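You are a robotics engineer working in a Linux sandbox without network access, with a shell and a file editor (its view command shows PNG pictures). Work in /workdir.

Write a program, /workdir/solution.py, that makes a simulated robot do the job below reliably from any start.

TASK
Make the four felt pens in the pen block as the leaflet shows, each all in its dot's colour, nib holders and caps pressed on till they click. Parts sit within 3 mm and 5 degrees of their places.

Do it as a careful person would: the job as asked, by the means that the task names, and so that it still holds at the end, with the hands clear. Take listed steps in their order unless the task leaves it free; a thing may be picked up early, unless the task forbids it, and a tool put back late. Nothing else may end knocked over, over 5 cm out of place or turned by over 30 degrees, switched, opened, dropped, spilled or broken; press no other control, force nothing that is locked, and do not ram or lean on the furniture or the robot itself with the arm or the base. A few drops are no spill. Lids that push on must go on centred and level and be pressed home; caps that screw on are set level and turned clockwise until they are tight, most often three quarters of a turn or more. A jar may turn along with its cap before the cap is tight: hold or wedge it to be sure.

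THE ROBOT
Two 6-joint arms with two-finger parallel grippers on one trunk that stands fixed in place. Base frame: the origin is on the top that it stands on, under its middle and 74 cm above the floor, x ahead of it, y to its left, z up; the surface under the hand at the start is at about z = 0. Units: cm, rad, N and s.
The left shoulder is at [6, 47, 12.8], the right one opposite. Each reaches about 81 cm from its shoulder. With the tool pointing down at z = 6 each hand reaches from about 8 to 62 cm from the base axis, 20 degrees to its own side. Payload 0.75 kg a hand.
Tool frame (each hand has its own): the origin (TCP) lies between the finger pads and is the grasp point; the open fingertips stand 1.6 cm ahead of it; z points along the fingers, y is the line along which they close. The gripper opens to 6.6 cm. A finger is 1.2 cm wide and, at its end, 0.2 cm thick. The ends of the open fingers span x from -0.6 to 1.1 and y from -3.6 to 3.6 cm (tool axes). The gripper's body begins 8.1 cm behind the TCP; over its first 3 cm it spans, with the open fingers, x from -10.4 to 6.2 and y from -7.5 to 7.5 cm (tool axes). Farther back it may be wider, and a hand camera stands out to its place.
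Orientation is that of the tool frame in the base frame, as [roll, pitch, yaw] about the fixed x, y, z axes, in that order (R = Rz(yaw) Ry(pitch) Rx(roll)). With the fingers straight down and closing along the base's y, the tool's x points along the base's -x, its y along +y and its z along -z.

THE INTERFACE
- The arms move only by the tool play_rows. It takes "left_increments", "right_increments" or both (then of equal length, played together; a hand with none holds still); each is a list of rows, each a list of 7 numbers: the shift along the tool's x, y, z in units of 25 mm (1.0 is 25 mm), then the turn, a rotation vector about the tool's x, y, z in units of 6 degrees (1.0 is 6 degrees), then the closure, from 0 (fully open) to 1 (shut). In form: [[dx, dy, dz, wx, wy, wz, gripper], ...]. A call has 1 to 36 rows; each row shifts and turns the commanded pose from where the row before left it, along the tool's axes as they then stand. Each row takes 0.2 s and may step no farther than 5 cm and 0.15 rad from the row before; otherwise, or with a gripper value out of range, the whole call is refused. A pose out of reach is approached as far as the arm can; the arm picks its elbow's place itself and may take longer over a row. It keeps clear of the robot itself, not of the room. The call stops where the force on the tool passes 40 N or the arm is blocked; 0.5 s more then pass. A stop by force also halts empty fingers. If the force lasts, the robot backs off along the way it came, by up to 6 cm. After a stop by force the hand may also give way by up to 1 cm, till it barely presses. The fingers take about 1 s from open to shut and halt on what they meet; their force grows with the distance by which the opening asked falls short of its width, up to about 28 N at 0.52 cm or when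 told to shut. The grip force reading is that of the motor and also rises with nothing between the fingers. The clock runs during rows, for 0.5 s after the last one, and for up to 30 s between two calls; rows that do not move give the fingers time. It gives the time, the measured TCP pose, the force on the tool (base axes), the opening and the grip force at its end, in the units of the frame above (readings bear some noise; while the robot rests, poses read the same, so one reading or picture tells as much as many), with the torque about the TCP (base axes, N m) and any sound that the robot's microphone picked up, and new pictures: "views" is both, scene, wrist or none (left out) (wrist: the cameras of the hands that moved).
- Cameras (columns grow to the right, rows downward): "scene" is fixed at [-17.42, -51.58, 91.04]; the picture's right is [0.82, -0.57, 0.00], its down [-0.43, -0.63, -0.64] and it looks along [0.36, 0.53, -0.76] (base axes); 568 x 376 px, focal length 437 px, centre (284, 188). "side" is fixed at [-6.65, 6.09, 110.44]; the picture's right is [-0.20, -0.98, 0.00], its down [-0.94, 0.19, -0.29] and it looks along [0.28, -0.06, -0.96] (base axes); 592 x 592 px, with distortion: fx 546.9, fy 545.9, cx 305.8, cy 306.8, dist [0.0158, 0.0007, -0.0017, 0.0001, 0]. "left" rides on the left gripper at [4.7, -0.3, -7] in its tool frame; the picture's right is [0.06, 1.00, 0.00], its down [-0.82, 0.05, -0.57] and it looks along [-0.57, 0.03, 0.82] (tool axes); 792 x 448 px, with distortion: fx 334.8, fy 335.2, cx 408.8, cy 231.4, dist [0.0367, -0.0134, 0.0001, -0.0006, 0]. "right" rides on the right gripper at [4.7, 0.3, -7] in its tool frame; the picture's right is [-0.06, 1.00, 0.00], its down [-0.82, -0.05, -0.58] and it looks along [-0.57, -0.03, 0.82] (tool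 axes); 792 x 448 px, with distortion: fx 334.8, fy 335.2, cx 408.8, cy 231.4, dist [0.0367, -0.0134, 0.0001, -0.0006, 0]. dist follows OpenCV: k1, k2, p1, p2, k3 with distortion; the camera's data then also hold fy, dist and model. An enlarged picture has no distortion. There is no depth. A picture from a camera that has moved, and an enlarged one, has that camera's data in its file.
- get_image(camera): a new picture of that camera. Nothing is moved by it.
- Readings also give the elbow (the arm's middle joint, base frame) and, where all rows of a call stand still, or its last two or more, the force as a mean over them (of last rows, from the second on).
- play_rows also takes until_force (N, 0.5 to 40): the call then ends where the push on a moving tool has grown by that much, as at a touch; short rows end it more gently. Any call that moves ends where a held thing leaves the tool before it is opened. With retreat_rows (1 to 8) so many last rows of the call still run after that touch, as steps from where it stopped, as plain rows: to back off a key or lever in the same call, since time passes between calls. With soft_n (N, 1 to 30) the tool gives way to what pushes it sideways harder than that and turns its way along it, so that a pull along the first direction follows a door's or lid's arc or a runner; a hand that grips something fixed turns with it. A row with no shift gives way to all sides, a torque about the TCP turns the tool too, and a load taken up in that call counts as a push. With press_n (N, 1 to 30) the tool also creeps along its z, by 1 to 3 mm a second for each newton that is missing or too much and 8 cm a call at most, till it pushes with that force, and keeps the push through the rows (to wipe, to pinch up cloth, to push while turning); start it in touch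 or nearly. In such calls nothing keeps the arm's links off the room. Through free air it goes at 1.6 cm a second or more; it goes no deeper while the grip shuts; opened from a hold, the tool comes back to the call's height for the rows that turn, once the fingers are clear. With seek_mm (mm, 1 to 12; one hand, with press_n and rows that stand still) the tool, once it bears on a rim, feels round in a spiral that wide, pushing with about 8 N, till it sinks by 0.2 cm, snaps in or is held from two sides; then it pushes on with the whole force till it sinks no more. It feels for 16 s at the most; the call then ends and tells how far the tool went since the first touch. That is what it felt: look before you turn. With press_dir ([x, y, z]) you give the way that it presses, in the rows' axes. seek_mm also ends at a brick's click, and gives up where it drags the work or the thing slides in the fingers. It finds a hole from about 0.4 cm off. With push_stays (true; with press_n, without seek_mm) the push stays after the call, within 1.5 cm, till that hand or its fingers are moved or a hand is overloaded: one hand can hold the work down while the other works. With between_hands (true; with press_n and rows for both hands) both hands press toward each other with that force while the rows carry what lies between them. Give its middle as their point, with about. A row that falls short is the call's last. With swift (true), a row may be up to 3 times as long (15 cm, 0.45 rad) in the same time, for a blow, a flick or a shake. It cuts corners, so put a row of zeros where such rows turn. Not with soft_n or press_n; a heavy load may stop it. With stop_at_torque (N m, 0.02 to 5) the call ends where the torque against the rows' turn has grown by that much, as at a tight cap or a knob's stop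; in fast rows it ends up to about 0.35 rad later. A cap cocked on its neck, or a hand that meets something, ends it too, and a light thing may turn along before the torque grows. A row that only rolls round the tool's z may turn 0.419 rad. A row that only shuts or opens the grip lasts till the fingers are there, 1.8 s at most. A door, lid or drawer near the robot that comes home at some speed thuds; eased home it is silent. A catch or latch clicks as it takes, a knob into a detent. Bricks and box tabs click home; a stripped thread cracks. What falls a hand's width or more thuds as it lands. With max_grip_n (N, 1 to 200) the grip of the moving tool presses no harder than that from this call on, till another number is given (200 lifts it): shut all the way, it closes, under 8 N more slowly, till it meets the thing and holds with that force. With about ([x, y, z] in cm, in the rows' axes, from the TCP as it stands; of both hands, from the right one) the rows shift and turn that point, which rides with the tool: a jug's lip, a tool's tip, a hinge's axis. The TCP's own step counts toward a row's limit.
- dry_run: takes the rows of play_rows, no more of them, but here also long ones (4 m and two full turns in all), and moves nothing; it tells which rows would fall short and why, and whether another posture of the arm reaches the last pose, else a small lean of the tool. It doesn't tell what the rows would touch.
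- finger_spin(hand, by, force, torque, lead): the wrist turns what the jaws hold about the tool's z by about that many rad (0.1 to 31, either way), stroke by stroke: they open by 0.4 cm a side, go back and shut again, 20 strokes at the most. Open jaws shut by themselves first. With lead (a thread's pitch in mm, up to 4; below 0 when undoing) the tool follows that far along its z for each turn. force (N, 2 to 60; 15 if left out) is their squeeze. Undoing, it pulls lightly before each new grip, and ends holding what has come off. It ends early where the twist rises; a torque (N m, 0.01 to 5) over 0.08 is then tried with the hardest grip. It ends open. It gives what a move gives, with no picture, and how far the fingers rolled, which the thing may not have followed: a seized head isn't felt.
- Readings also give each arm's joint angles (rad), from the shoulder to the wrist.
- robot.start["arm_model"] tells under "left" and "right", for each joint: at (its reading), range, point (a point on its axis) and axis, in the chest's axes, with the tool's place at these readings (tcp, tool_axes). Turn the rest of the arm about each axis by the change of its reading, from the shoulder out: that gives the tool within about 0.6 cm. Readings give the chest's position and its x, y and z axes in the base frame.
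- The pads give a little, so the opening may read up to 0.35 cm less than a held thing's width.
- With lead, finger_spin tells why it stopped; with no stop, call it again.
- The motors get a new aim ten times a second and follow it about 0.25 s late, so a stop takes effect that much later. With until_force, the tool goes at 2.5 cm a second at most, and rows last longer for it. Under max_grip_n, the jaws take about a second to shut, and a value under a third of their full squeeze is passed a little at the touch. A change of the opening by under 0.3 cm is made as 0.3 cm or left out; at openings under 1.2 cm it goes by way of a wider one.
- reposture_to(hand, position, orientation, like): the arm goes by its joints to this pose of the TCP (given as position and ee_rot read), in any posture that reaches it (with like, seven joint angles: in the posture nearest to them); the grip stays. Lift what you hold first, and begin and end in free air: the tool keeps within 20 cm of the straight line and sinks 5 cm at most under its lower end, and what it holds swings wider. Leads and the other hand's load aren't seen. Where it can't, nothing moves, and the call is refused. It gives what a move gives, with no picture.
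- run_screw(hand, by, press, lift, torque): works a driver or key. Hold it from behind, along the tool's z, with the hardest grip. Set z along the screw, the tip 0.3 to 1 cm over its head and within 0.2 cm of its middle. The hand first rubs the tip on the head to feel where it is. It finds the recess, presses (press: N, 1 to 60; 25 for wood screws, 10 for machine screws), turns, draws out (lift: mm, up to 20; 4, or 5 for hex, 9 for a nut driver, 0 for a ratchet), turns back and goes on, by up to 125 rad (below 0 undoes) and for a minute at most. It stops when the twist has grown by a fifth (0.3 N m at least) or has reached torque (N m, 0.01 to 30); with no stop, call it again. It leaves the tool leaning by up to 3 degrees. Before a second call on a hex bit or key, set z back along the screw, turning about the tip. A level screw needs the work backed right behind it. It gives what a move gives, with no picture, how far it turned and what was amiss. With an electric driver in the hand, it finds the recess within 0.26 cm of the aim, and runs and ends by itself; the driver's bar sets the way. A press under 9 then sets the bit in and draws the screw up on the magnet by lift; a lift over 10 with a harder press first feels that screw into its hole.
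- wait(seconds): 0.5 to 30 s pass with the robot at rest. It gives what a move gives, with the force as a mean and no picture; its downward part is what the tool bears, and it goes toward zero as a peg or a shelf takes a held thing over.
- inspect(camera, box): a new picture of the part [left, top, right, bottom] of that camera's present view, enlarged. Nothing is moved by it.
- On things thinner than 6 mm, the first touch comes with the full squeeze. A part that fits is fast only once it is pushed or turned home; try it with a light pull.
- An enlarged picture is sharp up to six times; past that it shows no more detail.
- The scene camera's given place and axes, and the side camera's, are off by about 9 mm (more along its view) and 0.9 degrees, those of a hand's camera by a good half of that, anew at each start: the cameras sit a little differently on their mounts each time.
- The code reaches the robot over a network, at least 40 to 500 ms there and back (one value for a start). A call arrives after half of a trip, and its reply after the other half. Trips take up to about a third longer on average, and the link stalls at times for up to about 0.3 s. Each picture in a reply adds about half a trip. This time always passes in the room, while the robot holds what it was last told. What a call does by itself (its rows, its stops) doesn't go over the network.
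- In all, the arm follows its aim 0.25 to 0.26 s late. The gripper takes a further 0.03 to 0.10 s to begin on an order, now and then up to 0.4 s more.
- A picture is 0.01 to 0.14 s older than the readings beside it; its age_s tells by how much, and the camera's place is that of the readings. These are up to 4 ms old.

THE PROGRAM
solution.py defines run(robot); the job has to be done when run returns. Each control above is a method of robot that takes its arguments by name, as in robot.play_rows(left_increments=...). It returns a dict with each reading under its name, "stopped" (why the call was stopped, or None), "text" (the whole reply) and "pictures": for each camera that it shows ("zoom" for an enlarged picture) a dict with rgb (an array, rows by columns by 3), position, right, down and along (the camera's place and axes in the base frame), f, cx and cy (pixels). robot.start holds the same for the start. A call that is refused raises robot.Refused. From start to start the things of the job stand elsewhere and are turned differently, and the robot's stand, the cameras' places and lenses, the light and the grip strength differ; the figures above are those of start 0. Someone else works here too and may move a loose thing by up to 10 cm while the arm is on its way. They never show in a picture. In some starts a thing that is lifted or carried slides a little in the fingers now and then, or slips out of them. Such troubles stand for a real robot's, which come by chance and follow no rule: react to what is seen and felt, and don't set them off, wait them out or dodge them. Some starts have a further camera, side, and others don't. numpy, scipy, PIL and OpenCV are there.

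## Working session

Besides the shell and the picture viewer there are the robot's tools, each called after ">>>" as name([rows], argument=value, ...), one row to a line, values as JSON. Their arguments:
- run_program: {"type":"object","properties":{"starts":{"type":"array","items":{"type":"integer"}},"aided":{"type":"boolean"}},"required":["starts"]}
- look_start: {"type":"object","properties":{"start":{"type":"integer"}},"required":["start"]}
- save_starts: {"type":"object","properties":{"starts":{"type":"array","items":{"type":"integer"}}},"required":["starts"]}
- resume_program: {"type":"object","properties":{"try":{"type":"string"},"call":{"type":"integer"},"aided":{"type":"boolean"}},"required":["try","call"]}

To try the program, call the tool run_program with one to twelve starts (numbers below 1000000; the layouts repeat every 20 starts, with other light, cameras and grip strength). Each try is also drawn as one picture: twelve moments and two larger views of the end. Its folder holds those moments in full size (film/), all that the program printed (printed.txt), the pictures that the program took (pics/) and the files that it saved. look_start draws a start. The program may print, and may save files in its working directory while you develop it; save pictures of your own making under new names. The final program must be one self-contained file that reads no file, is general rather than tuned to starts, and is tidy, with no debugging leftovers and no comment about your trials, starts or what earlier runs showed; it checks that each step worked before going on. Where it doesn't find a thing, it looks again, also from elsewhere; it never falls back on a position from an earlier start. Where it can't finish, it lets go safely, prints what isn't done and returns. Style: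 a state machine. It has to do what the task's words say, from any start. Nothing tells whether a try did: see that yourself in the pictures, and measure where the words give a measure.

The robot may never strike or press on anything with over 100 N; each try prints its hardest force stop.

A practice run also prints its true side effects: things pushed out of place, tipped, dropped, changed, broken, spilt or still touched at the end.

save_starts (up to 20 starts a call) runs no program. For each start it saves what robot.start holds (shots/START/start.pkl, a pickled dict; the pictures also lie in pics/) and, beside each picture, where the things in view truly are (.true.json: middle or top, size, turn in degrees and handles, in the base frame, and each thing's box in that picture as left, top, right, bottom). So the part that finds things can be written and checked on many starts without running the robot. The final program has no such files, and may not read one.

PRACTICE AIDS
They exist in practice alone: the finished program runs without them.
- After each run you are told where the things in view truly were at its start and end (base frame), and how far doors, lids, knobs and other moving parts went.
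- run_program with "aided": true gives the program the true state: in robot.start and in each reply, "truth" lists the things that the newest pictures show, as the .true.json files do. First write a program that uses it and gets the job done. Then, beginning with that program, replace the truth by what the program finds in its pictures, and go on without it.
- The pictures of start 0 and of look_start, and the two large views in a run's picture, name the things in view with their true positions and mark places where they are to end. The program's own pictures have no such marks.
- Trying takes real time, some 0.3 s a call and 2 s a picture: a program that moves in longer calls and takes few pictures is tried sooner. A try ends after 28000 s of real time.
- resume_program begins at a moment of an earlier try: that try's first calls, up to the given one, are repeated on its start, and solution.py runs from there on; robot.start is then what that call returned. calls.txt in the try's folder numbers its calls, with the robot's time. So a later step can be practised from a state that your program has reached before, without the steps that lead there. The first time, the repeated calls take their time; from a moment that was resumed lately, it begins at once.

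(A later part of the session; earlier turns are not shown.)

```bash
cd /workdir/dev; sed -n 1150,1660p final_solution.py
```

```text
        path = polyline(corners, 0.025)
        needed = np.minimum((gaps + slope * np.abs(path[:, None] - ends).max(-1)).min(1), 3.0)
        return (arm.room(path).min() > least_room
                and (clearance(obstacles, arm.pose(path), spheres, 3.0) > needed - slack).all())

    def exits(q):
        """Ways into the open: upward, back along the fingers, and on to the folded arm."""
        pose = arm.pose(q)
        ways = [[q]] + [[q, arm.solve(shifted(pose, rise * UP))] for rise in (4, 8, 14)]
        back = shifted(pose, -4 * pose[:3, 2])
        ways += [[q, arm.solve(back), arm.solve(shifted(back, rise * UP))] for rise in (2, 8)]
        return ways + [way + [np.r_[way[-1][0], FOLDED, way[-1][3:]]] for way in ways]

    for demands in ((4.0, 0.15), (1.5, 0.4), (0.5, 0.8)):
        first, last = ([way for way in exits(q) if clear(way, *demands)] for q in ends)
        pairs = sorted(itertools.product(first, last), key=lambda pair: length(
            np.diff(pair[0] + pair[1][::-1], axis=0) * [3, 3, 3, 1, 1, 0.5]).sum())
        for out, home in pairs:
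            if clear([out[-1], home[-1]], *demands):
                return out[1:] + home[::-1]
    return None


def viewpoints(arm, target, distance, obstacles, spheres, rolls=(0, np.pi), gap=3.0, slope=0.17):
    """Reachable joint readings that show a point from a distance, and their lines of sight.

    The point lies at a slope above the camera's axis.
    """
    rotations = hand_rotation(*grid(np.arange(24) * np.pi / 12, np.radians([0, 15, 30, 45, 60]),
                                    rolls))
    sight = apply(arm.mount, distance * unit(np.array([0, -slope, 1])))
    poses = frame(rotations, target - rotations @ sight)
    q = arm.solve(poses)
    good = arm.room(q) > 0.03
    q, poses = q[good], poses[good]
    good = clearance(obstacles, poses, spheres, gap) >= gap
    return q[good], unit(target - apply(poses[good], arm.mount[:3, 3]))


# ---------------------------------------------------------------- the room

def level_pose(place):
    return frame(turn(2, place[2]), [place[0], place[1], 0])


def border(half_x, half_y):
    """Points round a level rectangle."""
    x, y = grid(np.linspace(-half_x, half_x, 8), np.linspace(-half_y, half_y, 12))
    return np.c_[x, y, 0 * x][(np.abs(x) == half_x) | (np.abs(y) == half_y)]


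def table_chart(views):
    """Where the bare, greenish table top shows; each camera has its own colour cast."""
    def greenness(view):
        return cv2.GaussianBlur(-chroma(view.rgb)[0], (0, 0), 1.0)

    def bare(view):
        excess = greenness(view) - np.median(usual[view.arm])
        return (excess > -0.05) & (excess < 0.13) & (view.rgb[..., 0] < 242)

    usual = {}
    for view in views:
        values = greenness(view)[view.clear > 0]
        usual.setdefault(view.arm, []).append(np.percentile(values[values < 0.3], 72))
    return Chart(views, 0.0, bare, True)


class Room:
    """What stands on and round the table besides the parts."""

    LATTICE = np.stack(grid([-3.5, 3.5], [-7.5, -2.5, 2.5, 7.5], [0.0]), 1)

    def __init__(self, arms):
        self.fixed = [Box(frame(), [-50, -150, -9], [150, 150, 0]),
                      Rod([0, 0, 0], UP, 90, 4.0), Rod([0, 0, 0], UP, 12, 6.0)]
        for arm in arms:
            foot = arm.base[:3, 3] * [1, 1, 0]
            self.fixed += [Rod(foot, UP, 9.3, 12.3), Rod(foot, UP, 18.5, 7.0)]
        self.block = self.mat = self.rack = self.leaflet = self.walls = self.chart = None

    def map(self, views):
        """Find rack, mat, leaflet and walls by the patches of table that they cover."""
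        chart = self.chart = table_chart(views)
        x, y = self.block[:2]

        def board(side, before):
            place, score = chart.place(border(7.4, 11.4), border(5.8, 9.8), (x, y + side, 0),
                                       (17, 17, 0.75), 1)
            return place if score > 0.55 else before

        self.rack, self.mat = board(31, self.rack), board(-33, self.mat)
        if self.mat is not None:
            steep = [view for view in views if length(view.eye[:2] - self.mat[:2]) < view.eye[2]]
            pegs = Chart(steep, PEG_TOP, lambda view: woody(view.rgb), False)
            around = (self.LATTICE[:, None] + 1.1 * circle(6)).reshape(-1, 3)
            place, score = pegs.place(self.LATTICE, around, self.mat, (0.8, 0.8, 0.1), 0.2)
            self.mat = place if score > 0.15 else self.mat
        inner, outer = border(4, 20.2) + [4.8, 0, 0], border(5, 21.8) + [4.2, 0, 0]
        place, score = chart.place(outer[outer[:, 0] < 8], inner, (x + 19, y - 2, 0),
                                   (12, 16, 0.45), 1)
        self.leaflet = place if score > 0.55 else self.leaflet
        bare = chart.values > 0.5
        far, side = bare.sum(0) * chart.CELL > 12, bare.sum(1) * chart.CELL > 12
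        self.walls = chart.X[far].max(), chart.Y[side].min()

    def leaflet_solid(self):
        face = level_pose(self.leaflet) @ frame(turn(1, LEAFLET_LEAN))
        return Box(face, [-0.3, -21.3, -5], [17, 21.3, 31])

    def obstacles(self):
        """Solids for all of this; generous ones for what has not been found yet."""
        solids = list(self.fixed)
        y = -5.0 if self.block is None else self.block[1]
        if self.block is not None:
            block = level_pose(self.block[[0, 1, 3]])
            solids += [Box(block, [-3.9, -10.3, 0], [2.5, 10.3, BLOCK_TOP]),
                       Box(block, [-4.6, -10.8, 0], [4.0, 10.8, 0.9])]
        if self.rack is None:
            solids.append(Box(frame(), [14, y + 14, 0], [44, y + 55, 11]))
        else:
            solids.append(Box(level_pose(self.rack), [-6.6, -10.6, 0], [6.6, 10.6, RACK_TOP]))
        if self.mat is None:
            solids.append(Box(frame(), [8, y - 60, 0], [44, y + 20, 5]))
        else:
            mat = level_pose(self.mat)
            solids.append(Box(mat, [-7, -10.7, 0], [7, 10.7, BOARD_TOP]))
            solids += [Rod(foot, UP, PEG_TOP, 0.6) for foot in apply(mat, self.LATTICE)]
        if self.leaflet is None:
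            solids.append(Box(frame(turn(1, LEAFLET_LEAN), [41, 0, 0]), [0, -60, -9], [20, 50, 32]))
        else:
            solids.append(self.leaflet_solid())
        far, side = self.walls or (66, y - 66)
        return solids + [Box(frame(), [far - 1, -150, 0], [150, 150, 150]),
                         Box(frame(), [-50, -150, 0], [150, side + 1, 150])]

    def boards(self):
        """Pose, top and half sizes of each thing found that parts may stand in or lie on."""
        return [(level_pose(place), top, np.array(half)) for place, top, half in (
            (self.block[[0, 1, 3]], BLOCK_TOP, (3.9, 10.3)), (self.rack, RACK_TOP, (6.6, 10.6)),
            (self.mat, BOARD_TOP, (7, 11))) if place is not None]

    def sunk(self, part):
        """Height below which a part is hidden, if it stands in the rack or the block."""
        inside = self.rack is None or any(
            top > BOARD_TOP and (np.abs(apply(inverse(pose), part.middle)[:2]) < half + 1).all()
            for pose, top, half in self.boards())
        return SUNK if inside and part.standing and part.long else 0.0

    def floors(self, view, pixel):
        """Heights on which a part seen at a pixel may rest; none on a dot or the leaflet."""
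        dots = apply(block_pose(self.block), BLOCK_MARKS[:4])
        sight = np.linspace(view.eye, view.ground(pixel, 2.0), 30)
        if (length(dots - view.ground(pixel, BLOCK_TOP)).min() < 0.7 or self.leaflet is not None
                and self.leaflet_solid().distance(sight).min() < 0):
            return []
        for pose, top, half in self.boards():
            if (np.abs(apply(inverse(pose), view.ground(pixel, top + 1))[:2]) < half).all():
                return [top] if top == BOARD_TOP else [top, 0.0]
        return [0.0]


# ---------------------------------------------------------------- grasps

GRIP_HEIGHTS = {"barrel": (7.0, 6.0, 5.0), "core": (8.9, 8.0), "holder": (1.15, 0.85, 1.5),
                "cap": (2.3, 1.6, 3.0, 1.0)}
LOW_GRIPS = (4.8, 3.0, 1.0)
SPARE_OPENING = 1.0


class Hold:
    """A way of holding a part: the tool's pose in the part's frame, and how bad a choice it is.

    The fingers close along the part's y, at a height on it, and lean away from its axis.
    """

    def __init__(self, arm, height, lean, roll, depth, cost):
        rotation = hand_rotation(0.0, np.radians(lean), roll)
        self.pose = frame(rotation, height * UP - depth * rotation[:, 2])
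        self.arm, self.height, self.lean, self.roll, self.cost = arm, height, lean, roll, cost
        self.style = arm.name, lean, roll


def holds(arm, part, leans, heights):
    depths = (GRIP_DEPTH,) if part.standing else (1.4, 1.55) if part.kind == "core" else (1.05, 1.3)
    for (rank, height), lean, roll, depth in itertools.product(
            enumerate(heights), leans, (0, np.pi), depths):
        if lean % 180 or not roll:
            yield Hold(arm, height, lean, roll, depth, 0.3 * rank + 2 * (depth - depths[0]))


def moving_holds(arm, part):
    """Holds for laying a part down elsewhere."""
    return holds(arm, part, range(0, 181, 15), GRIP_HEIGHTS[part.kind] + LOW_GRIPS * part.long)


def fitting_holds(arm, part):
    """Holds for putting a part in its pen: the camera should see its lower end, from high up."""
    for hold in holds(arm, part, (0, 15, 25, 35, 45, 55, 65, 78), GRIP_HEIGHTS[part.kind]):
        row = arm.pixels(hold.pose, np.zeros(3))[0][1]
        steepness = unit(apply(hold.pose, arm.mount[:3, 3]))[2]
        hold.cost += (hold.lean / 50) ** 2 + 2.5 * (1 - steepness)
        if part.long:
            hold.cost += 3.0 * (steepness > 0.972) + 1.0 * (row > 215)
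        if 20 < row < 400 and not (part.long and steepness > 0.995):
            yield hold


def hidden_share(part, eyes, others):
    """For each eye, how much of a part's free length other parts hide."""
    marks = np.linspace(*part.ends, 5)[2 * (part.standing and part.long):]
    sights = marks + np.arange(1, 13)[:, None, None, None] * unit(eyes[:, None] - marks)
    gaps = np.ones(sights.shape[1:-1])
    for other in neighbours(part, others):
        gaps = np.minimum(gaps, other.distance(sights).min(0))
    return np.clip(0.8 - gaps, 0, 1).mean(-1)


def tool_poses(part, choices, obstacles, rise, screens):
    """The best tool pose for each of one arm's holds on a part, and its cost (infinite if none).

    The hand has to be able to back off along its fingers, and to rise by so much. The screens
    are parts that should not hide this one from the camera.
    """
    arm = choices[0].arm
    headings = np.radians(np.arange(0, 360, 10) if part.standing else [0, -8, 8, -16, 16, -24, 24])
    below = part.pose[2, :2]
    headings += 0 if part.standing else np.arctan2(-below[1], -below[0])
    grips = np.array([hold.pose for hold in choices])
    poses = part.pose @ frame(turn(2, headings)) @ grips[:, None]
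    way = np.array([shifted(poses, -back * poses[..., :3, 2]) for back in (0, 1.5, 3, 5.5)]
                   + [shifted(poses, share * rise * UP) for share in (0.4, 1)])
    q = arm.solve(way)
    room = arm.room(q).min(0)
    cost = np.where((room > 0.03) & (np.ptp(q, axis=0).max(-1) < 0.8) & (poses[..., 2, 2] < 0),
                    0.15 / (np.abs(room) + 0.1) + 0.5 * np.abs(np.sin(q[0, ..., 3])), np.inf)
    cost += 3 * np.abs(headings - headings[0]) * (not part.standing)
    good = np.isfinite(cost)
    if good.any():
        spheres = hand_spheres(2 * part.radius + SPARE_OPENING)
        floors = [solid for solid in obstacles if flat(solid)]
        others = [solid for solid in obstacles if not flat(solid)]
        height = clearance(floors, poses[good], spheres, 0.4)
        cost[good] += np.where(height > 0, 6 * (0.4 - height), np.inf)
        good = np.isfinite(cost)
        gap = np.min([clearance(others, pose[good], spheres, 2.0) for pose in way], 0)
        cost[good] += np.where(gap > -0.3, 0.25 / (np.maximum(gap, 0) + 0.1)
                               - 12 * np.minimum(gap, 0), np.inf)
        cost[good] += 4 * hidden_share(part, apply(way[2][good], arm.mount[:3, 3]), screens) ** 2
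    return poses[np.arange(len(choices)), cost.argmin(1)], cost.min(1)


# ---------------------------------------------------------------- the work cell

# Where to look from: arm, place relative to the block, distance and line of sight.
STATIONS = [("left", (0, 31), 34, (0.4, 0.2, -1)), ("left", (0, 31), 34, (-0.1, -0.3, -1)),
            ("left", (14, 12), 34, (0.5, -0.1, -1)), ("left", (-4, 4), 32, (0.1, -0.4, -1)),
            ("right", (14, -12), 36, (0.4, 0.1, -1)), ("right", (-8, -20), 36, (0, 0, -1)),
            ("right", (0, -34), 32, (0.3, 0.2, -1)), ("right", (0, -42), 36, (-0.1, 0, -1)),
            ("right", (18, -38), 36, (0.4, 0, -1)),
            ("right", (8, -55), 36, (0.2, -0.3, -1)), ("right", (22, -50), 36, (0.5, -0.2, -1)),
            ("right", (-12, -5), 34, (0, 0.3, -1)), ("right", (8, 0), 30, (0, 0.3, -1)),
            ("right", (22, -25), 34, (0.3, 0.3, -1)), ("right", (-8, -45), 34, (-0.3, 0, -1)),
            ("left", (0, 35), 30, (0.5, -0.3, -1)), ("left", (-12, 10), 34, (0, -0.3, -1)),
            ("left", (0, 22), 32, (0.1, -0.5, -1)), ("left", (15, 35), 36, (0.3, 0, -1)),
            ("left", (-14, 22), 34, (-0.2, -0.2, -1)), ("left", (24, 22), 36, (0.4, -0.2, -1))]
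FIRST_STATIONS = 9

# Heights over the barrel's foot: of each part's lower end when it is home, of the rim that
# this end has to pass, and of the top of what is there before it.
SEAT = {"barrel": 0.0, "core": 0.35, "holder": 8.1, "cap": 9.68}
RIM = {"barrel": 3.0, "core": 8.9, "holder": 8.9, "cap": 10.9}
TOP = {"barrel": 3.0, "core": 8.9, "holder": 10.15, "cap": 12.58}


class Cell:
    """The arms and all that is known of the table: moving about, looking and planning."""

    def __init__(self, robot):
        self.arms = {name: Arm(robot, name) for name in ("left", "right")}
        self.room = Room(self.arms.values())
        self.dots = COLOURS
        self.views, self.finds, self.examined = [], [], []
        self.loose, self.seated = {}, {}
        self.failures, self.detours = Counter(), Counter()
        self.part = self.hold = self.in_hand = None

    def parts(self):
        return list(self.loose.values()) + list(self.seated.values())

    def missing(self):
        return [key for key in itertools.product(KINDS, COLOURS)
                if key not in self.loose and key not in self.seated]

    def pen(self, colour):
        """Where the foot of a colour's barrel belongs."""
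        hole = apply(block_pose(self.room.block), BLOCK_MARKS[4 + self.dots.index(colour)])
        return hole - RIM["barrel"] * UP

    def seat(self, part):
        return part.copy(frame(origin=self.pen(part.colour) + SEAT[part.kind] * UP))

    def held(self, pose=None):
        """The part in the fingers, at the present tool pose or at another."""
        return self.part.copy((self.hold.arm.pose() if pose is None else pose) @ self.in_hand)

    def obstacles(self, arm, around=None):
        """What an arm has to keep off, except a part that it works on and the pen under that."""
        def worked_on(part):
            return around is not None and part.colour == around.colour and (
                part.kind == around.kind or length((part.middle - around.middle)[:2]) <= 1)

        other, = (other for other in self.arms.values() if other is not arm)
        hand = other.pose(PARKED)
        parts = [part for part in self.parts() if not worked_on(part)]
        return self.room.obstacles() + [Rod(hand[:3, 3], -hand[:3, 2], 25, 12)] + parts

    def spheres(self, arm):
        if self.in_hand is None or arm is not self.hold.arm:
            return hand_spheres(arm.opening)
        load = self.part.spheres()
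        return hand_spheres(arm.opening, np.c_[apply(self.in_hand, load[:, :3]), load[:, 3]])

    def travel(self, arm, goal):
        """Take an arm to joint readings along a clear path, the other arm waiting at its side."""
        for other in self.arms.values():
            if other is not arm and goal is not PARKED and np.abs(other.q - PARKED).max() > 0.1:
                self.travel(other, PARKED)
        path = find_path(arm, goal, self.obstacles(arm), self.spheres(arm))
        if path is None:
            raise Setback(f"the {arm.name} arm has no clear path")
        arm.sweep(path)

    def look_at(self, arm, target, distance, sight, span=None):
        """A picture of a place, along a line of sight as near to the given one as can be.

        With a span, it is enlarged to show so much round the place, well above the fingers.
        """
        target = np.array(target, float)
        q, lines = viewpoints(arm, target, distance, self.obstacles(arm), self.spheres(arm),
                              slope=0.36 if span else 0.17)
        if not len(q):
            return None
        cost = (np.arccos(np.clip(lines @ unit(np.array(sight, float)), -1, 1))
                + 0.06 * np.abs(q - arm.q).sum(1) + 0.08 * np.abs(q[:, 3]))
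        self.travel(arm, q[np.argmin(cost)])
        if arm.closure:
            arm.grip(FULL_OPENING)
        self.views.append(arm.look(target[None], span) if span else arm.look())
        return self.views[-1]

    def visit(self, station, aside):
        name, place, distance, sight = station
        target = np.r_[self.room.block[:2] + place, 2] + aside
        self.look_at(self.arms[name], target, distance, np.add(sight, aside / 12))

    def search(self, views, witnesses):
        """Look for missing parts in some views and check them in others."""
        for group, view, colour in itertools.product((LONG, SHORT), views, COLOURS):
            kinds = [kind for kind in group if (kind, colour) in self.missing()]
            guesses = candidates(view, colour, kinds, self.parts(), self.room.floors)
            self.finds += [confirm(part, witnesses, self.parts(), self.room.sunk(part))
                           for part in guesses]
            self.accept(0.58)

    def open_finds(self, least_score):
        """Finds of parts that are still missing, where no other part is; the best first."""
        for part, score in sorted(self.finds, key=lambda find: -find[1]):
            if (score > least_score and part.key in self.missing()
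                    and all(other.distance(part.middle) > 0.3 for other in self.parts())):
                yield part

    def accept(self, least_score):
        for part in self.open_finds(least_score):
            self.loose[part.key] = part

    def look_closer(self):
        """Settle doubtful finds by enlarged views, except at places already examined."""
        for part in self.open_finds(0.3):
            if len(self.examined) < 8 and all(length(part.middle - place) > 3
                                              for place in self.examined):
                self.examined.append(part.middle)
                arm = self.arms["left" if part.middle[1] > self.room.block[1] else "right"]
                views = [self.look_at(arm, part.middle, 27, sight, 3 + part.height / 2)
                         for sight in ((0.7, 0.4, -1), (-0.1, -0.7, -1), (-0.1, 0.7, -1))]
                views = [view for view in views if view]
                self.search(views, views)

    def options(self, part, choices, seated=False):
        """Those of some holds that work on a part where it is: cost and tool pose for each."""
        rise = TOP[part.kind] - SEAT[part.kind] + 1.5 if seated else 4.0
        screens = [] if seated else self.parts()
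        found = {}
        for arm in self.arms.values():
            own = [hold for hold in choices if hold.arm is arm]
            if own:
                poses, costs = tool_poses(part, own, self.obstacles(arm, part), rise, screens)
                found.update({hold: (cost, pose) for hold, cost, pose in zip(own, costs, poses)
                              if np.isfinite(cost)})
        return found

    def seat_options(self, part, choices):
        return self.options(self.seat(part), choices, seated=True)

    def best_hold(self, part, *ends):
        """The cheapest hold that is among the options at all ends of a way: cost and hold."""
        costs = [(hold.cost + 2 * self.failures[part.key, hold.style]
                  + sum(end[hold][0] for end in ends), hold)
                 for hold in ends[0] if all(hold in end for end in ends)]
        return min(costs, key=lambda pair: pair[0], default=(np.inf, None))

    def direct_way(self, part):
        """Cheapest way to carry a part straight to its seat: cost, hold and tool pose."""
        picks = self.options(part, [hold for arm in self.arms.values()
                                    for hold in fitting_holds(arm, part)])
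        cost, hold = self.best_hold(part, picks, self.seat_options(part, picks))
        return cost, hold, hold and picks[hold][1]

    def free_spots(self, part):
        """Places on the bare table where a part could wait, well apart from each other."""
        x, y = grid(np.arange(12, 46, 2.0), self.room.block[1] + np.arange(-32, 32, 2.0))
        spots = np.c_[x, y, 0 * x + 1.5]
        solids = self.obstacles(self.arms["left"], part)
        gap = np.min([solid.distance(spots) - flat(solid)
                      for solid in solids if not flat(solid, 0)], 0)
        gap = np.where(self.room.chart.at(spots) > 0, gap, 0) - part.height / 2
        merit = np.minimum(gap, 3.4) - 0.1 * length(spots[:, :2] - self.room.block[:2])
        for _ in range(8):
            best = np.argmax(np.where(gap > 0.8, merit, -np.inf))
            if gap[best] > 0.8:
                yield spots[best] * [1, 1, 0]
            gap[length(spots - spots[best]) < 8] = 0

    def detour(self, part, picks):
        """Cheapest way to lay a part down so that it can go to its seat: cost, hold and place."""
        rests = list(stances(part.kind, part.colour, 0.0, 12))[part.long:]
        seats = self.seat_options(part, [hold for arm in self.arms.values()
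                                         for hold in fitting_holds(arm, rests[-1])])
        best = np.inf, None, None
        for spot in self.free_spots(part):
            for rest in rests:
                rest = rest.copy(shifted(rest.pose, spot))
                cost, hold = self.best_hold(part, picks, self.options(rest, picks))
                if cost < best[0]:
                    cost += self.best_hold(part, self.options(rest, seats), seats)[0]
                    best = min(best, (cost, hold, rest), key=lambda way: way[0])
            if best[0] < 6 + self.best_hold(part, picks)[0]:
                break
        return best


# ---------------------------------------------------------------- the job

PATIENCE = 8
MOST_STATES = 600

# Pushes past a rim (depth asked, depth that counts as in), and the sideways offsets to try them at.
FREE_ENTRY, ONTO_BEAD = ((0.8, 0.38), (1.4, 0.7)), ((0.8, 0.15),)
POKES = np.vstack([np.zeros((2, 3)), 0.15 * circle(6), 0.3 * circle(8)])


class Job(Cell):
    """The state machine. Each state is a method that returns the next one."""

    def __init__(self, robot):
        super().__init__(robot)
        self.troubles = Setback, robot.Refused, ValueError
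        self.pick_pose = self.place_pose = self.rest = self.target = None
        self.setbacks = Counter()
        self.surveys = self.inspections = self.retries = 0
        self.clicked = set()

    def run(self):
        state = self.prepare
        for _ in range(MOST_STATES):
            try:
                state = state()
            except self.troubles as trouble:
                state = self.take_stock(trouble)
            if state is None:
                break
        self.finish()

    # ---- getting to know the table

    def prepare(self):
        """Raise both arms and find the block."""
        for arm in self.arms.values():
            arm.sweep([np.r_[arm.q[0], FOLDED, arm.q[3:]], PARKED])
            arm.anchor()
        for name, y in (("left", -2), ("right", -8), ("left", 8), ("right", -18)):
            view = self.look_at(self.arms[name], [30, y, 4], 37, [0.4, 0, -1])
            self.room.block = view and find_block(view, (30, -5, 0), (14, 26, 0.3))
            if self.room.block is not None:
                return self.calibrate
        raise Setback("the pen block is not to be seen")

    def calibrate(self):
        """Look at the block from many sides to learn where hands and cameras truly are."""
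        views = []
        for arm in self.arms.values():
            target = apply(block_pose(self.room.block), [-1.2, 0, 0])
            q, lines = viewpoints(arm, target, 26, self.obstacles(arm), self.spheres(arm),
                                  np.arange(8) * np.pi / 4, 4.0)
            q = q[(lines[:, 2] < -0.7) & (np.abs(q[:, 3]) < 1.8)]
            chosen = [q[np.argmin(np.abs(q[:, 3:] - [0, 1.2, 0]).sum(1))]]
            while len(chosen) < 8:
                apart = length((q[:, None] - np.array(chosen)) * [2, 1.5, 1.5, 1, 1, 0.5]).min(1)
                chosen.append(q[np.argmax(apart)])
            own = []
            while chosen:
                self.travel(arm, chosen.pop(np.argmin([np.abs(c - arm.q).max() for c in chosen])))
```

```bash
cd /workdir/dev; sed -n 1660,2140p final_solution.py
```

```text
                self.travel(arm, chosen.pop(np.argmin([np.abs(c - arm.q).max() for c in chosen])))
                own.append(arm.look())
            arm.fingertips = find_fingertips(own)
            views += own
        for _ in range(3):
            self.room.block, count = calibrate_on_block(views, self.room.block)
        if count < 11:
            raise Setback("the arms could not be calibrated")
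        self.views += views
        for view in self.views:
            view.update()
        self.dots = read_dots(views, self.room.block)
        return self.survey

    def survey(self):
        """Look over the table, from other places each time, until all parts are found."""
        aside = np.zeros(3) if not self.surveys else 3 * turn(2, 2.4 * self.surveys)[:, 0]
        self.surveys += 1
        for station in STATIONS[:FIRST_STATIONS]:
            self.visit(station, aside)
        self.room.map(self.views)
        pens = self.review_pens() if self.surveys > 1 else []
        self.recheck_loose()
        self.search(self.views[::-1], self.views)
        self.search_pens(pens)
        self.look_closer()
        for station in STATIONS[FIRST_STATIONS:]:
            if self.missing():
                self.visit(station, aside)
                self.search(self.views[-1:], self.views)
                self.look_closer()
        if self.surveys > 1:
            self.accept(0.47)
        return self.choose

    def recheck_loose(self):
        """Keep the loose parts that gave no trouble and that the new views show in their places."""
        self.finds = [confirm(part.copy(), self.views, self.parts(), self.room.sunk(part))
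                      for part in self.loose.values()
                      if not self.setbacks[part.key] and not self.on_pen(part)]
        self.loose, self.examined = {}, []
        self.accept(0.65)

    def review_pens(self):
        """Look at the pens from both sides and strike off what has gone; gives the views."""
        middle = np.r_[self.room.block[:2], 11.0]
        views = [self.look_at(self.arms[name], middle, 27, [1, side, -1], 10)
                 for name, side in (("left", -0.4), ("right", 0.4))]
        views = [view for view in views if view]
        for colour in COLOURS if views else ():
            for level in range(len(KINDS))[::-1]:
                key = KINDS[level], colour
                if key in self.seated:
                    if any(self.find_on_pen((kind, colour), views) for kind in KINDS[level:][:2]):
                        break
                    del self.seated[key]
        return views

    def search_pens(self, views):
        """Look for missing parts on the pens; a holder or cap that has not clicked is loose."""
        for colour in COLOURS:
            for key in [(kind, colour) for kind in KINDS if (kind, colour) not in self.seated]:
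                part = key in self.missing() and self.find_on_pen(key, views)
                if part and (part.long or key in self.clicked):
                    self.seated[key] = self.seat(part)
                    continue
                if part:
                    self.loose[key] = part
                break

    def find_on_pen(self, key, views):
        """A part as the views show it at its seat or just above, or None."""
        seat, recorded = self.seat(Part(*key, None)), key in self.seated
        part, score = self.measure_upright(seat, views, seat.height, 0.1 if recorded else 0.3)
        x, y, z = part.ends[1] - seat.ends[1]
        likely = score > (0.4 if recorded else 0.55)
        return part if likely and np.hypot(x, y) < 0.8 and -0.6 < z < 1.2 else None

    def measure_upright(self, part, views, pivot, height_doubt):
        """Fit a part that should stand in or on a pen; gives it and how well the views agree."""
        part, doubt = part.copy(), np.array([0.3, 0.3, height_doubt, 0.015, 0.015])
        floor = self.pen(part.colour)[2] + 0.2 + RIM["core" if part.kind == "core" else "barrel"]
        score = refine(part, views, doubt, self.parts(), 0.6, floor, pivot)
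        doubt[:3] *= 0.7
        strength, _ = sharpen(part, views, doubt, pivot, self.parts(), floor)
        return part, (score + strength) / 2

    # ---- taking a part

    def due(self):
        """The parts of the leaflet's present step, for the pen farthest from their arm first."""
        spent = self.setbacks + self.detours
        for kind in KINDS:
            colours = [colour for colour in self.dots if (kind, colour) not in self.seated
                       and all(spent[any_kind, colour] < PATIENCE for any_kind in KINDS)]
            if colours:
                order = colours[::-1] if kind in LONG else colours
                return [(kind, colour) for colour in order]
        return []

    def choose(self):
        """Take a part that can go straight to its pen, else one that can be laid down better."""
        self.part = self.hold = self.rest = None
        self.views = []
        due = self.due()
        if not due:
            return self.inspect
        parts, ways = [self.loose[key] for key in due if key in self.loose], []
        parts += [part.flipped() for part in parts if part.kind == "core" and not part.standing]
        for part in parts:
            ways.append((*self.direct_way(part), part, None))
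            if ways[-1][0] < 7:
                break
        else:
            for *_, part, _ in list(ways):
                picks = self.options(part, [hold for arm in self.arms.values()
                                            for hold in moving_holds(arm, part)])
                cost, hold, rest = self.detour(part, picks)
                cost += 2 + 5 * self.detours[part.key]
                ways.append((cost, hold, hold and picks[hold][1], part, rest))
        cost, *way = min(ways, key=lambda way: way[0], default=(np.inf,))
        if not np.isfinite(cost):
            self.part = Part(*due[0], None)
            self.setbacks[due[0]] += 1
            raise Setback(f"the {self.part} is {'out of reach' if ways else 'not to be seen'}")
        self.hold, self.pick_pose, self.part, self.rest = way
        return self.pick

    def pick(self):
        """Measure the part from two distances, grip it and lift it."""
        arm, part, grip = self.hold.arm, self.part, self.hold.pose
        known, floor = self.pick_pose @ inverse(grip), self.room.sunk(part)
        doubt = STANDING_DOUBT if part.standing else LYING_DOUBT * part.freedom()
        arm.grip(2 * part.radius + SPARE_OPENING)
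        self.travel(arm, arm.solve(self.pick_pose @ frame(origin=-6 * UP)))
        for closer in (False, True):
            if closer:
                arm.glide(part.pose @ grip @ frame(origin=-2.5 * UP))
            views = [arm.look(part.ends)]
            part.pose = known
            score = refine(part, views, doubt, self.parts(), 0.6, floor)
            strength, _ = sharpen(part, views, 0.6 * doubt, self.hold.height, self.parts(), floor)
            if score > 0.3 and wrong_way_round(part, views, self.parts()):
                self.loose[part.key] = part.copy(known).flipped()
                self.detours[part.key] += 1
                return self.choose
            if score + strength < 0.95:
                self.loose[part.key] = part.copy(known)
                raise Setback(f"the {part} is not where it was")
        on_pen = self.on_pen(part)
        if on_pen:
            self.place_pose, self.target = part.pose @ grip, self.measure_pen(views)
        if not part.standing:
            arm.glide(shifted(part.pose @ grip, 0.7 * UP))
        arm.settle(part.pose @ grip, GRIP_DEPTH * UP, 0.13, 3)
        foot = apply(inverse(arm.pose()), part.at(0))
        self.in_hand = frame(inverse(grip)[:3, :3], foot * [1, 0, 1])
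        arm.grip(0.0)
        arm.send([arm.aim] * 2)
        if not self.holding():
            raise Setback(f"the {part} is not in the fingers")
        del self.loose[part.key]
        self.retries = 0
        if on_pen:
            self.measure_held(arm.look(self.held().ends))
            return self.insert
        self.clicked.discard(part.key)
        way_out = unit(part.axis * part.axis[2]) if part.standing else UP
        arm.glide(shifted(arm.pose(), 4.0 * way_out), force=0)
        return self.lay_down if self.rest else self.align

    def on_pen(self, part):
        """Whether a holder or cap is so far over its pen that it stays there by itself."""
        x, y, z = part.at(0) - self.pen(part.colour)
        return (not part.long and part.axis[2] > 0.9 and np.hypot(x, y) < 0.8
                and 7 < z < TOP[part.kind] - 0.5)

    def holding(self):
        return (self.in_hand is not None and self.hold.arm.closure == 1
                and abs(self.hold.arm.opening + 0.17 - 2 * self.part.radius) < 0.55)

    def carrying(self):
        """Whether the fingers hold a part that would fall without them."""
        return self.holding() and not self.on_pen(self.held())

    def measure_held(self, view):
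        """Find how the part sits in the fingers, searching wider if it has slid; gives how far."""
        if not self.holding():
            raise Setback(f"the {self.part} has left the fingers")
        before = self.part.copy(self.in_hand)
        pivot = apply(inverse(self.in_hand), GRIP_DEPTH * UP)[2]

        def fit(slide, *doubts):
            part = before.copy(before.pose @ frame(origin=slide * UP))
            for doubt in doubts:
                strength, count = sharpen(part, [view], doubt, pivot - slide, held=True)
            moved = length(part.ends - before.ends).max()
            return (strength - 0.3 - 0.02 * moved) * count, strength, moved, part.pose

        fits = [fit(0, SNUG)]
        if fits[0][1] < 0.55 or fits[0][2] > 0.4:
            fits += [fit(slide, SLID, SNUG) for slide in (0, -1, 1)]
        _, strength, moved, in_hand = max(fits, key=lambda fit: fit[0])
        if strength < 0.35:
            raise Setback(f"the {self.part} cannot be made out in the fingers")
        self.in_hand, self.hold.pose = in_hand, inverse(in_hand)
        return moved

    def lay_down(self):
        """Set the part on a free spot, turned so that it can be taken up in a better way."""
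        arm = self.hold.arm
        self.detours[self.part.key] += 1
        self.measure_held(arm.look(self.held().ends))
        if self.rest is None or not self.options(self.rest, [self.hold]):
            self.rest = self.detour(self.part, {self.hold: (0, None)})[2]
        if self.rest is None:
            return self.put_back
        pose = self.options(self.rest, [self.hold])[self.hold][1]
        self.travel(arm, arm.solve(shifted(pose, 4 * UP)))
        return self.leave(pose)

    def put_back(self):
        """Return the part to where it was taken from, feeling for its hole or peg if it stood."""
        arm, part = self.hold.arm, self.part
        self.travel(arm, arm.solve(shifted(self.pick_pose, 4 * UP)))
        self.place_pose, self.target = self.pick_pose, part.at(0)
        rim = (RACK_TOP if part.long else PEG_TOP) - BOARD_TOP
        if part.axis[2] < 0.95 or abs(self.target[2] - BOARD_TOP) > 0.5:
            return self.leave(part.pose @ inverse(self.in_hand))
        if not self.pass_rim(rim, FREE_ENTRY):
            raise Setback(f"the {part} does not go back")
        return self.leave(self.over(0))

    def leave(self, pose):
        """Ease the part down till it rests, with the tool at a pose, and let go of it."""
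        arm = self.hold.arm
        arm.glide(shifted(pose, 0.6 * UP))
        arm.glide(shifted(pose, -0.25 * UP), 0.3, force=0)
        if not self.holding():
            raise Setback(f"the {self.part} has left the fingers")
        self.loose[self.part.key] = self.held()
        self.let_go()
        return self.choose

    def let_go(self):
        arm = self.hold.arm
        if arm.clicks and self.on_pen(self.held()):
            self.clicked.add(self.part.key)
        arm.grip(2 * self.part.radius + SPARE_OPENING)
        self.in_hand, arm.clicks = None, 0
        arm.glide(arm.pose() @ frame(origin=-5 * UP), force=0)

    # ---- fitting it

    def over(self, height):
        """Tool pose that holds the part upright over the target, its lower end at a height."""
        planned = (self.place_pose @ self.in_hand)[:3, :3]
        upright = from_rotvec(np.cross(planned[:, 2], UP)) @ planned
        return frame(upright, self.target + height * UP) @ inverse(self.in_hand)

    def lookouts(self):
        """Two tool poses beside the pen from which the camera sees its top past the held part."""
        arm, kind = self.hold.arm, self.part.kind
        hover = self.over(TOP[kind] + 1.5)
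        offsets = np.vstack([radius * circle(16) + rise * UP
                             for radius in (2, 3, 4.5, 6, 8, 10.5, 13) for rise in (0, 2.5)])
        poses = shifted(hover, offsets)
        heights = (3.0,) if kind == "barrel" else (TOP[kind] - 0.5, TOP[kind] - 2.5)
        marks = np.vstack([self.target + 1.2 * circle(8) + height * UP for height in heights])
        rows = arm.pixels(poses, marks)[0][..., 1]
        seen = (rows > 15) & (rows < 185)
        others = [part for part in self.seated.values() if part.colour != self.part.colour]
        for index, pose in enumerate(poses):
            for part in others + [self.held(pose)]:
                seen[index] &= part.hits(apply(pose, arm.mount[:3, 3]), marks)[0] > 1
        merit = seen.mean(1) - 0.04 * np.abs(offsets).sum(1) - 5 * (arm.room(arm.solve(poses)) < 0)
        obstacles, spheres = self.obstacles(arm), self.spheres(arm)
        needed = min(0.8, clearance(obstacles, hover[None], spheres)[0] - 0.1)
        for share in (0.25, 0.5, 0.75, 1.0):
            gaps = clearance(obstacles, shifted(hover, share * offsets), spheres, 1.0)
            merit -= 2 * (gaps < needed)
        first = np.argmax(merit)
        second = np.argmax(merit + 0.1 * np.minimum(length((offsets - offsets[first])[:, :2]), 4))
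        return poses[second], poses[first]

    def measure_hole(self, views):
        """Where the barrel's foot belongs, from the dots and holes near it."""
        block, foot = block_pose(self.room.block), self.pen(self.part.colour)
        information, pull, count = np.eye(3) / 0.3**2, np.zeros(3), 0
        for view in views:
            for index, pixel in zip(*trace_marks(view, block)):
                mark, ray = apply(block, BLOCK_MARKS[index]), unit(view.ray(pixel))
                noise = 0.02 + 0.005 * length(mark - foot)
                weight = (np.eye(3) - np.outer(ray, ray)) / noise**2
                information += weight
                pull += weight @ (view.eye - mark)
                count += 1
        if not count:
            raise Setback("the block's holes are not where they were")
        return foot + np.linalg.solve(information, pull)

    def measure_pen(self, views):
        """Where the foot of an upright pen would be whose top is where the views show it."""
        top = self.seated["holder" if self.part.kind == "cap" else "barrel", self.part.colour]
        pivot = RIM[self.part.kind] - SEAT[top.kind]
        top, score = self.measure_upright(top, views, pivot, 0.04)
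        foot = top.at(pivot) - RIM[self.part.kind] * UP
        if score < 0.4:
            raise Setback(f"the {top} is not where it was")
        return foot

    def align(self):
        """Carry the part to its pen and measure both from the posture in which they will meet."""
        arm, kind = self.hold.arm, self.part.kind
        options = self.seat_options(self.part, [self.hold])
        if not options:
            return self.lay_down
        self.place_pose, self.target = options[self.hold][1], self.pen(self.part.colour)
        views = []
        for pose in self.lookouts():
            if views:
                arm.glide(self.over(TOP[kind] + 1.5))
                arm.glide(pose)
            else:
                self.travel(arm, arm.solve(pose))
            marks = self.target + np.array([[0, 0, TOP[kind]], [0, 0, TOP[kind] - 3]])
            views.append(arm.look(np.vstack([self.held().ends, marks]), 2.0))
            if self.measure_held(views[-1]) > 0.9:
                return self.align
        self.target = self.measure_hole(views) if kind == "barrel" else self.measure_pen(views)
        arm.glide(self.over(TOP[kind] + 1.5))
        arm.glide(self.over(TOP[kind] + 0.7))
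        self.measure_held(arm.look(self.held().ends))
        return self.insert

    def tip(self):
        """The held part's lower end, relative to the target."""
        return self.held().at(0) - self.target

    def poke(self, rim, offset, pushes):
        """Lower the part by each of some depths past a rim; gives whether it follows far enough."""
        arm = self.hold.arm
        arm.settle(shifted(self.over(rim + 0.5), offset), self.in_hand[:3, 3], (0.08, 0.08, 0.3))
        for depth, enough in pushes:
            arm.glide(shifted(self.over(rim - depth), offset), 0.3, force=0)
            if self.tip()[2] < rim - enough:
                return True
            if arm.load > 6 or self.tip()[2] > rim - 0.08:
                break
        return False

    def pass_rim(self, rim, pushes):
        """Get the part's lower end past a rim, trying round about if it lands on it."""
        arm = self.hold.arm
        for offset in POKES:
            if self.poke(rim, offset, pushes):
                self.target = self.target + offset
                return True
            arm.glide(shifted(self.over(rim + 0.5), offset), 0.6, force=0)
            self.measure_held(arm.look(self.held().ends, 2.5))
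        return False

    def insert(self):
        """Start the part into its hole or onto its neck; a holder first has to pass the core."""
        kind = self.part.kind
        self.hold.arm.clicks = 0
        rim = RIM[kind] if self.part.long else TOP[kind]
        if not self.on_pen(self.held()) and not self.pass_rim(rim, FREE_ENTRY):
            raise Setback(f"the {self.part} does not go in")
        if kind == "holder":
            self.pass_rim(RIM[kind], ONTO_BEAD)
        return self.lower if self.part.long else self.press

    def lower(self):
        """Let a barrel or core down to the bottom; a core drops the last bit if it is held low."""
        arm, part = self.hold.arm, self.part
        height = SEAT[part.kind]
        if part.kind == "core":
            fingers = apply(self.hold.pose, hand_spheres(2 * part.radius)[:, :3])
            lowest = fingers[length(fingers[:, :2]) < 1.6, 2].min(initial=part.height)
            height = max(height, TOP["core"] + 0.5 - lowest)
        arm.glide(self.over(height), 0.7, force=0)
        if self.tip()[2] > height + 0.6:
            raise Setback(f"the {part} sticks on its way in")
        self.let_go()
        return self.check

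    def press(self):
        """Push a holder or cap down harder and harder till it clicks."""
        arm, part = self.hold.arm, self.part
        height = SEAT[part.kind]
        arm.glide(self.over(height), 0.4, force=0)
        for force in (6, 10, 14, 18, 22, 26, 30):
            if arm.clicks or arm.load > 32:
                break
            goal = self.over(min(height, self.tip()[2] - 0.3))
            arm.follow(np.tile(arm.solve(goal), (3, 1)), force)
        arm.ease_off()
        self.let_go()
        if part.key not in self.clicked:
            raise Setback(f"the {part} did not click")
        return self.check

    def check(self):
        """See that the part stays where it belongs."""
        due = self.part.copy(frame(origin=self.target + SEAT[self.part.kind] * UP))
        seen, score = self.measure_upright(due, [self.hold.arm.look(due.ends)], due.height - 1, 0.3)
        if score < 0.4 or length(seen.middle - due.middle) > 0.7:
            raise Setback(f"the {due} is not in its place")
        self.seated[due.key] = self.seat(due)
        self.retries = 0
        return self.choose

    def inspect(self):
        """A last look at all pens; what is amiss is taken up again."""
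        count = len(self.seated)
        self.inspections += 1
        self.review_pens()
        return self.survey if len(self.seated) < count and self.inspections < 3 else None

    # ---- setbacks

    def take_stock(self, trouble):
        """Count a setback against the part and the hold; gives the next state, None to give up."""
        print(f"Setback: {trouble}.")
        key = self.part and self.part.key
        self.setbacks[key] += 1
        self.failures[key, self.hold and self.hold.style] += 1
        self.retries += 1
        give_up = self.setbacks.total() > 3 * PATIENCE or self.retries > PATIENCE
        return None if give_up else self.recover

    def recover(self):
        """Get the hand free, then go on with the part if it is still held, else look again."""
        if self.room.chart is None:
            return self.prepare
        if self.carrying():
            arm, held = self.hold.arm, self.held()
            self.loose.pop(held.key, None)
            x, y, z = held.at(0) - self.pen(held.colour)
            rise = TOP[held.kind] + 1.5 - z if np.hypot(x, y) < 1.5 else 5 - held.ends[:, 2].min()
            if rise > 0:
                arm.glide(shifted(arm.pose(), rise * UP), force=0)
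            if self.retries > 1:
                self.rest = None
            return self.lay_down if self.rest or self.retries > 1 else self.align
        if self.in_hand is not None:
            self.let_go()
        self.part = self.hold = None
        self.views = []
        return self.survey

    def set_down(self):
        """Lower what is held till it bears on something, and let go of it."""
        arm = self.hold.arm
        while self.held().ends[:, 2].min() > 0:
            goal = shifted(arm.pose(), -UP)
            arm.glide(goal, 0.5, force=0)
            if arm.pose()[2, 3] > goal[2, 3] + 0.5:
                break
        self.let_go()

    def finish(self):
        """Leave the hands empty and clear of the work, and report."""
        steps = [self.lay_down, self.put_back, self.set_down] if self.carrying() else []
        for step in steps + [self.let_go]:
            with suppress(*self.troubles):
                if self.in_hand is not None:
                    step()
        for arm in self.arms.values():
            with suppress(*self.troubles):
                self.travel(arm, PARKED)
        undone = [f"{colour} {kind}" for kind in KINDS for colour in COLOURS
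                  if (kind, colour) not in self.seated]
        print("Not done: " + ", ".join(undone) if undone else "All four pens are made.")


def run(robot):
    Job(robot).run()
```

```bash
cd /workdir; md5sum solution.py dev/final_solution.py; grep -n "note(\|truth\|open(" solution.py; cp dev/final_solution.py dev/final_v6.py; rm -rf dev/src_v6; cp -r src dev/src_v6
```

```text
4e330af846c5b1e02c9a59c8e900671f  solution.py
4e330af846c5b1e02c9a59c8e900671f  dev/final_solution.py
```

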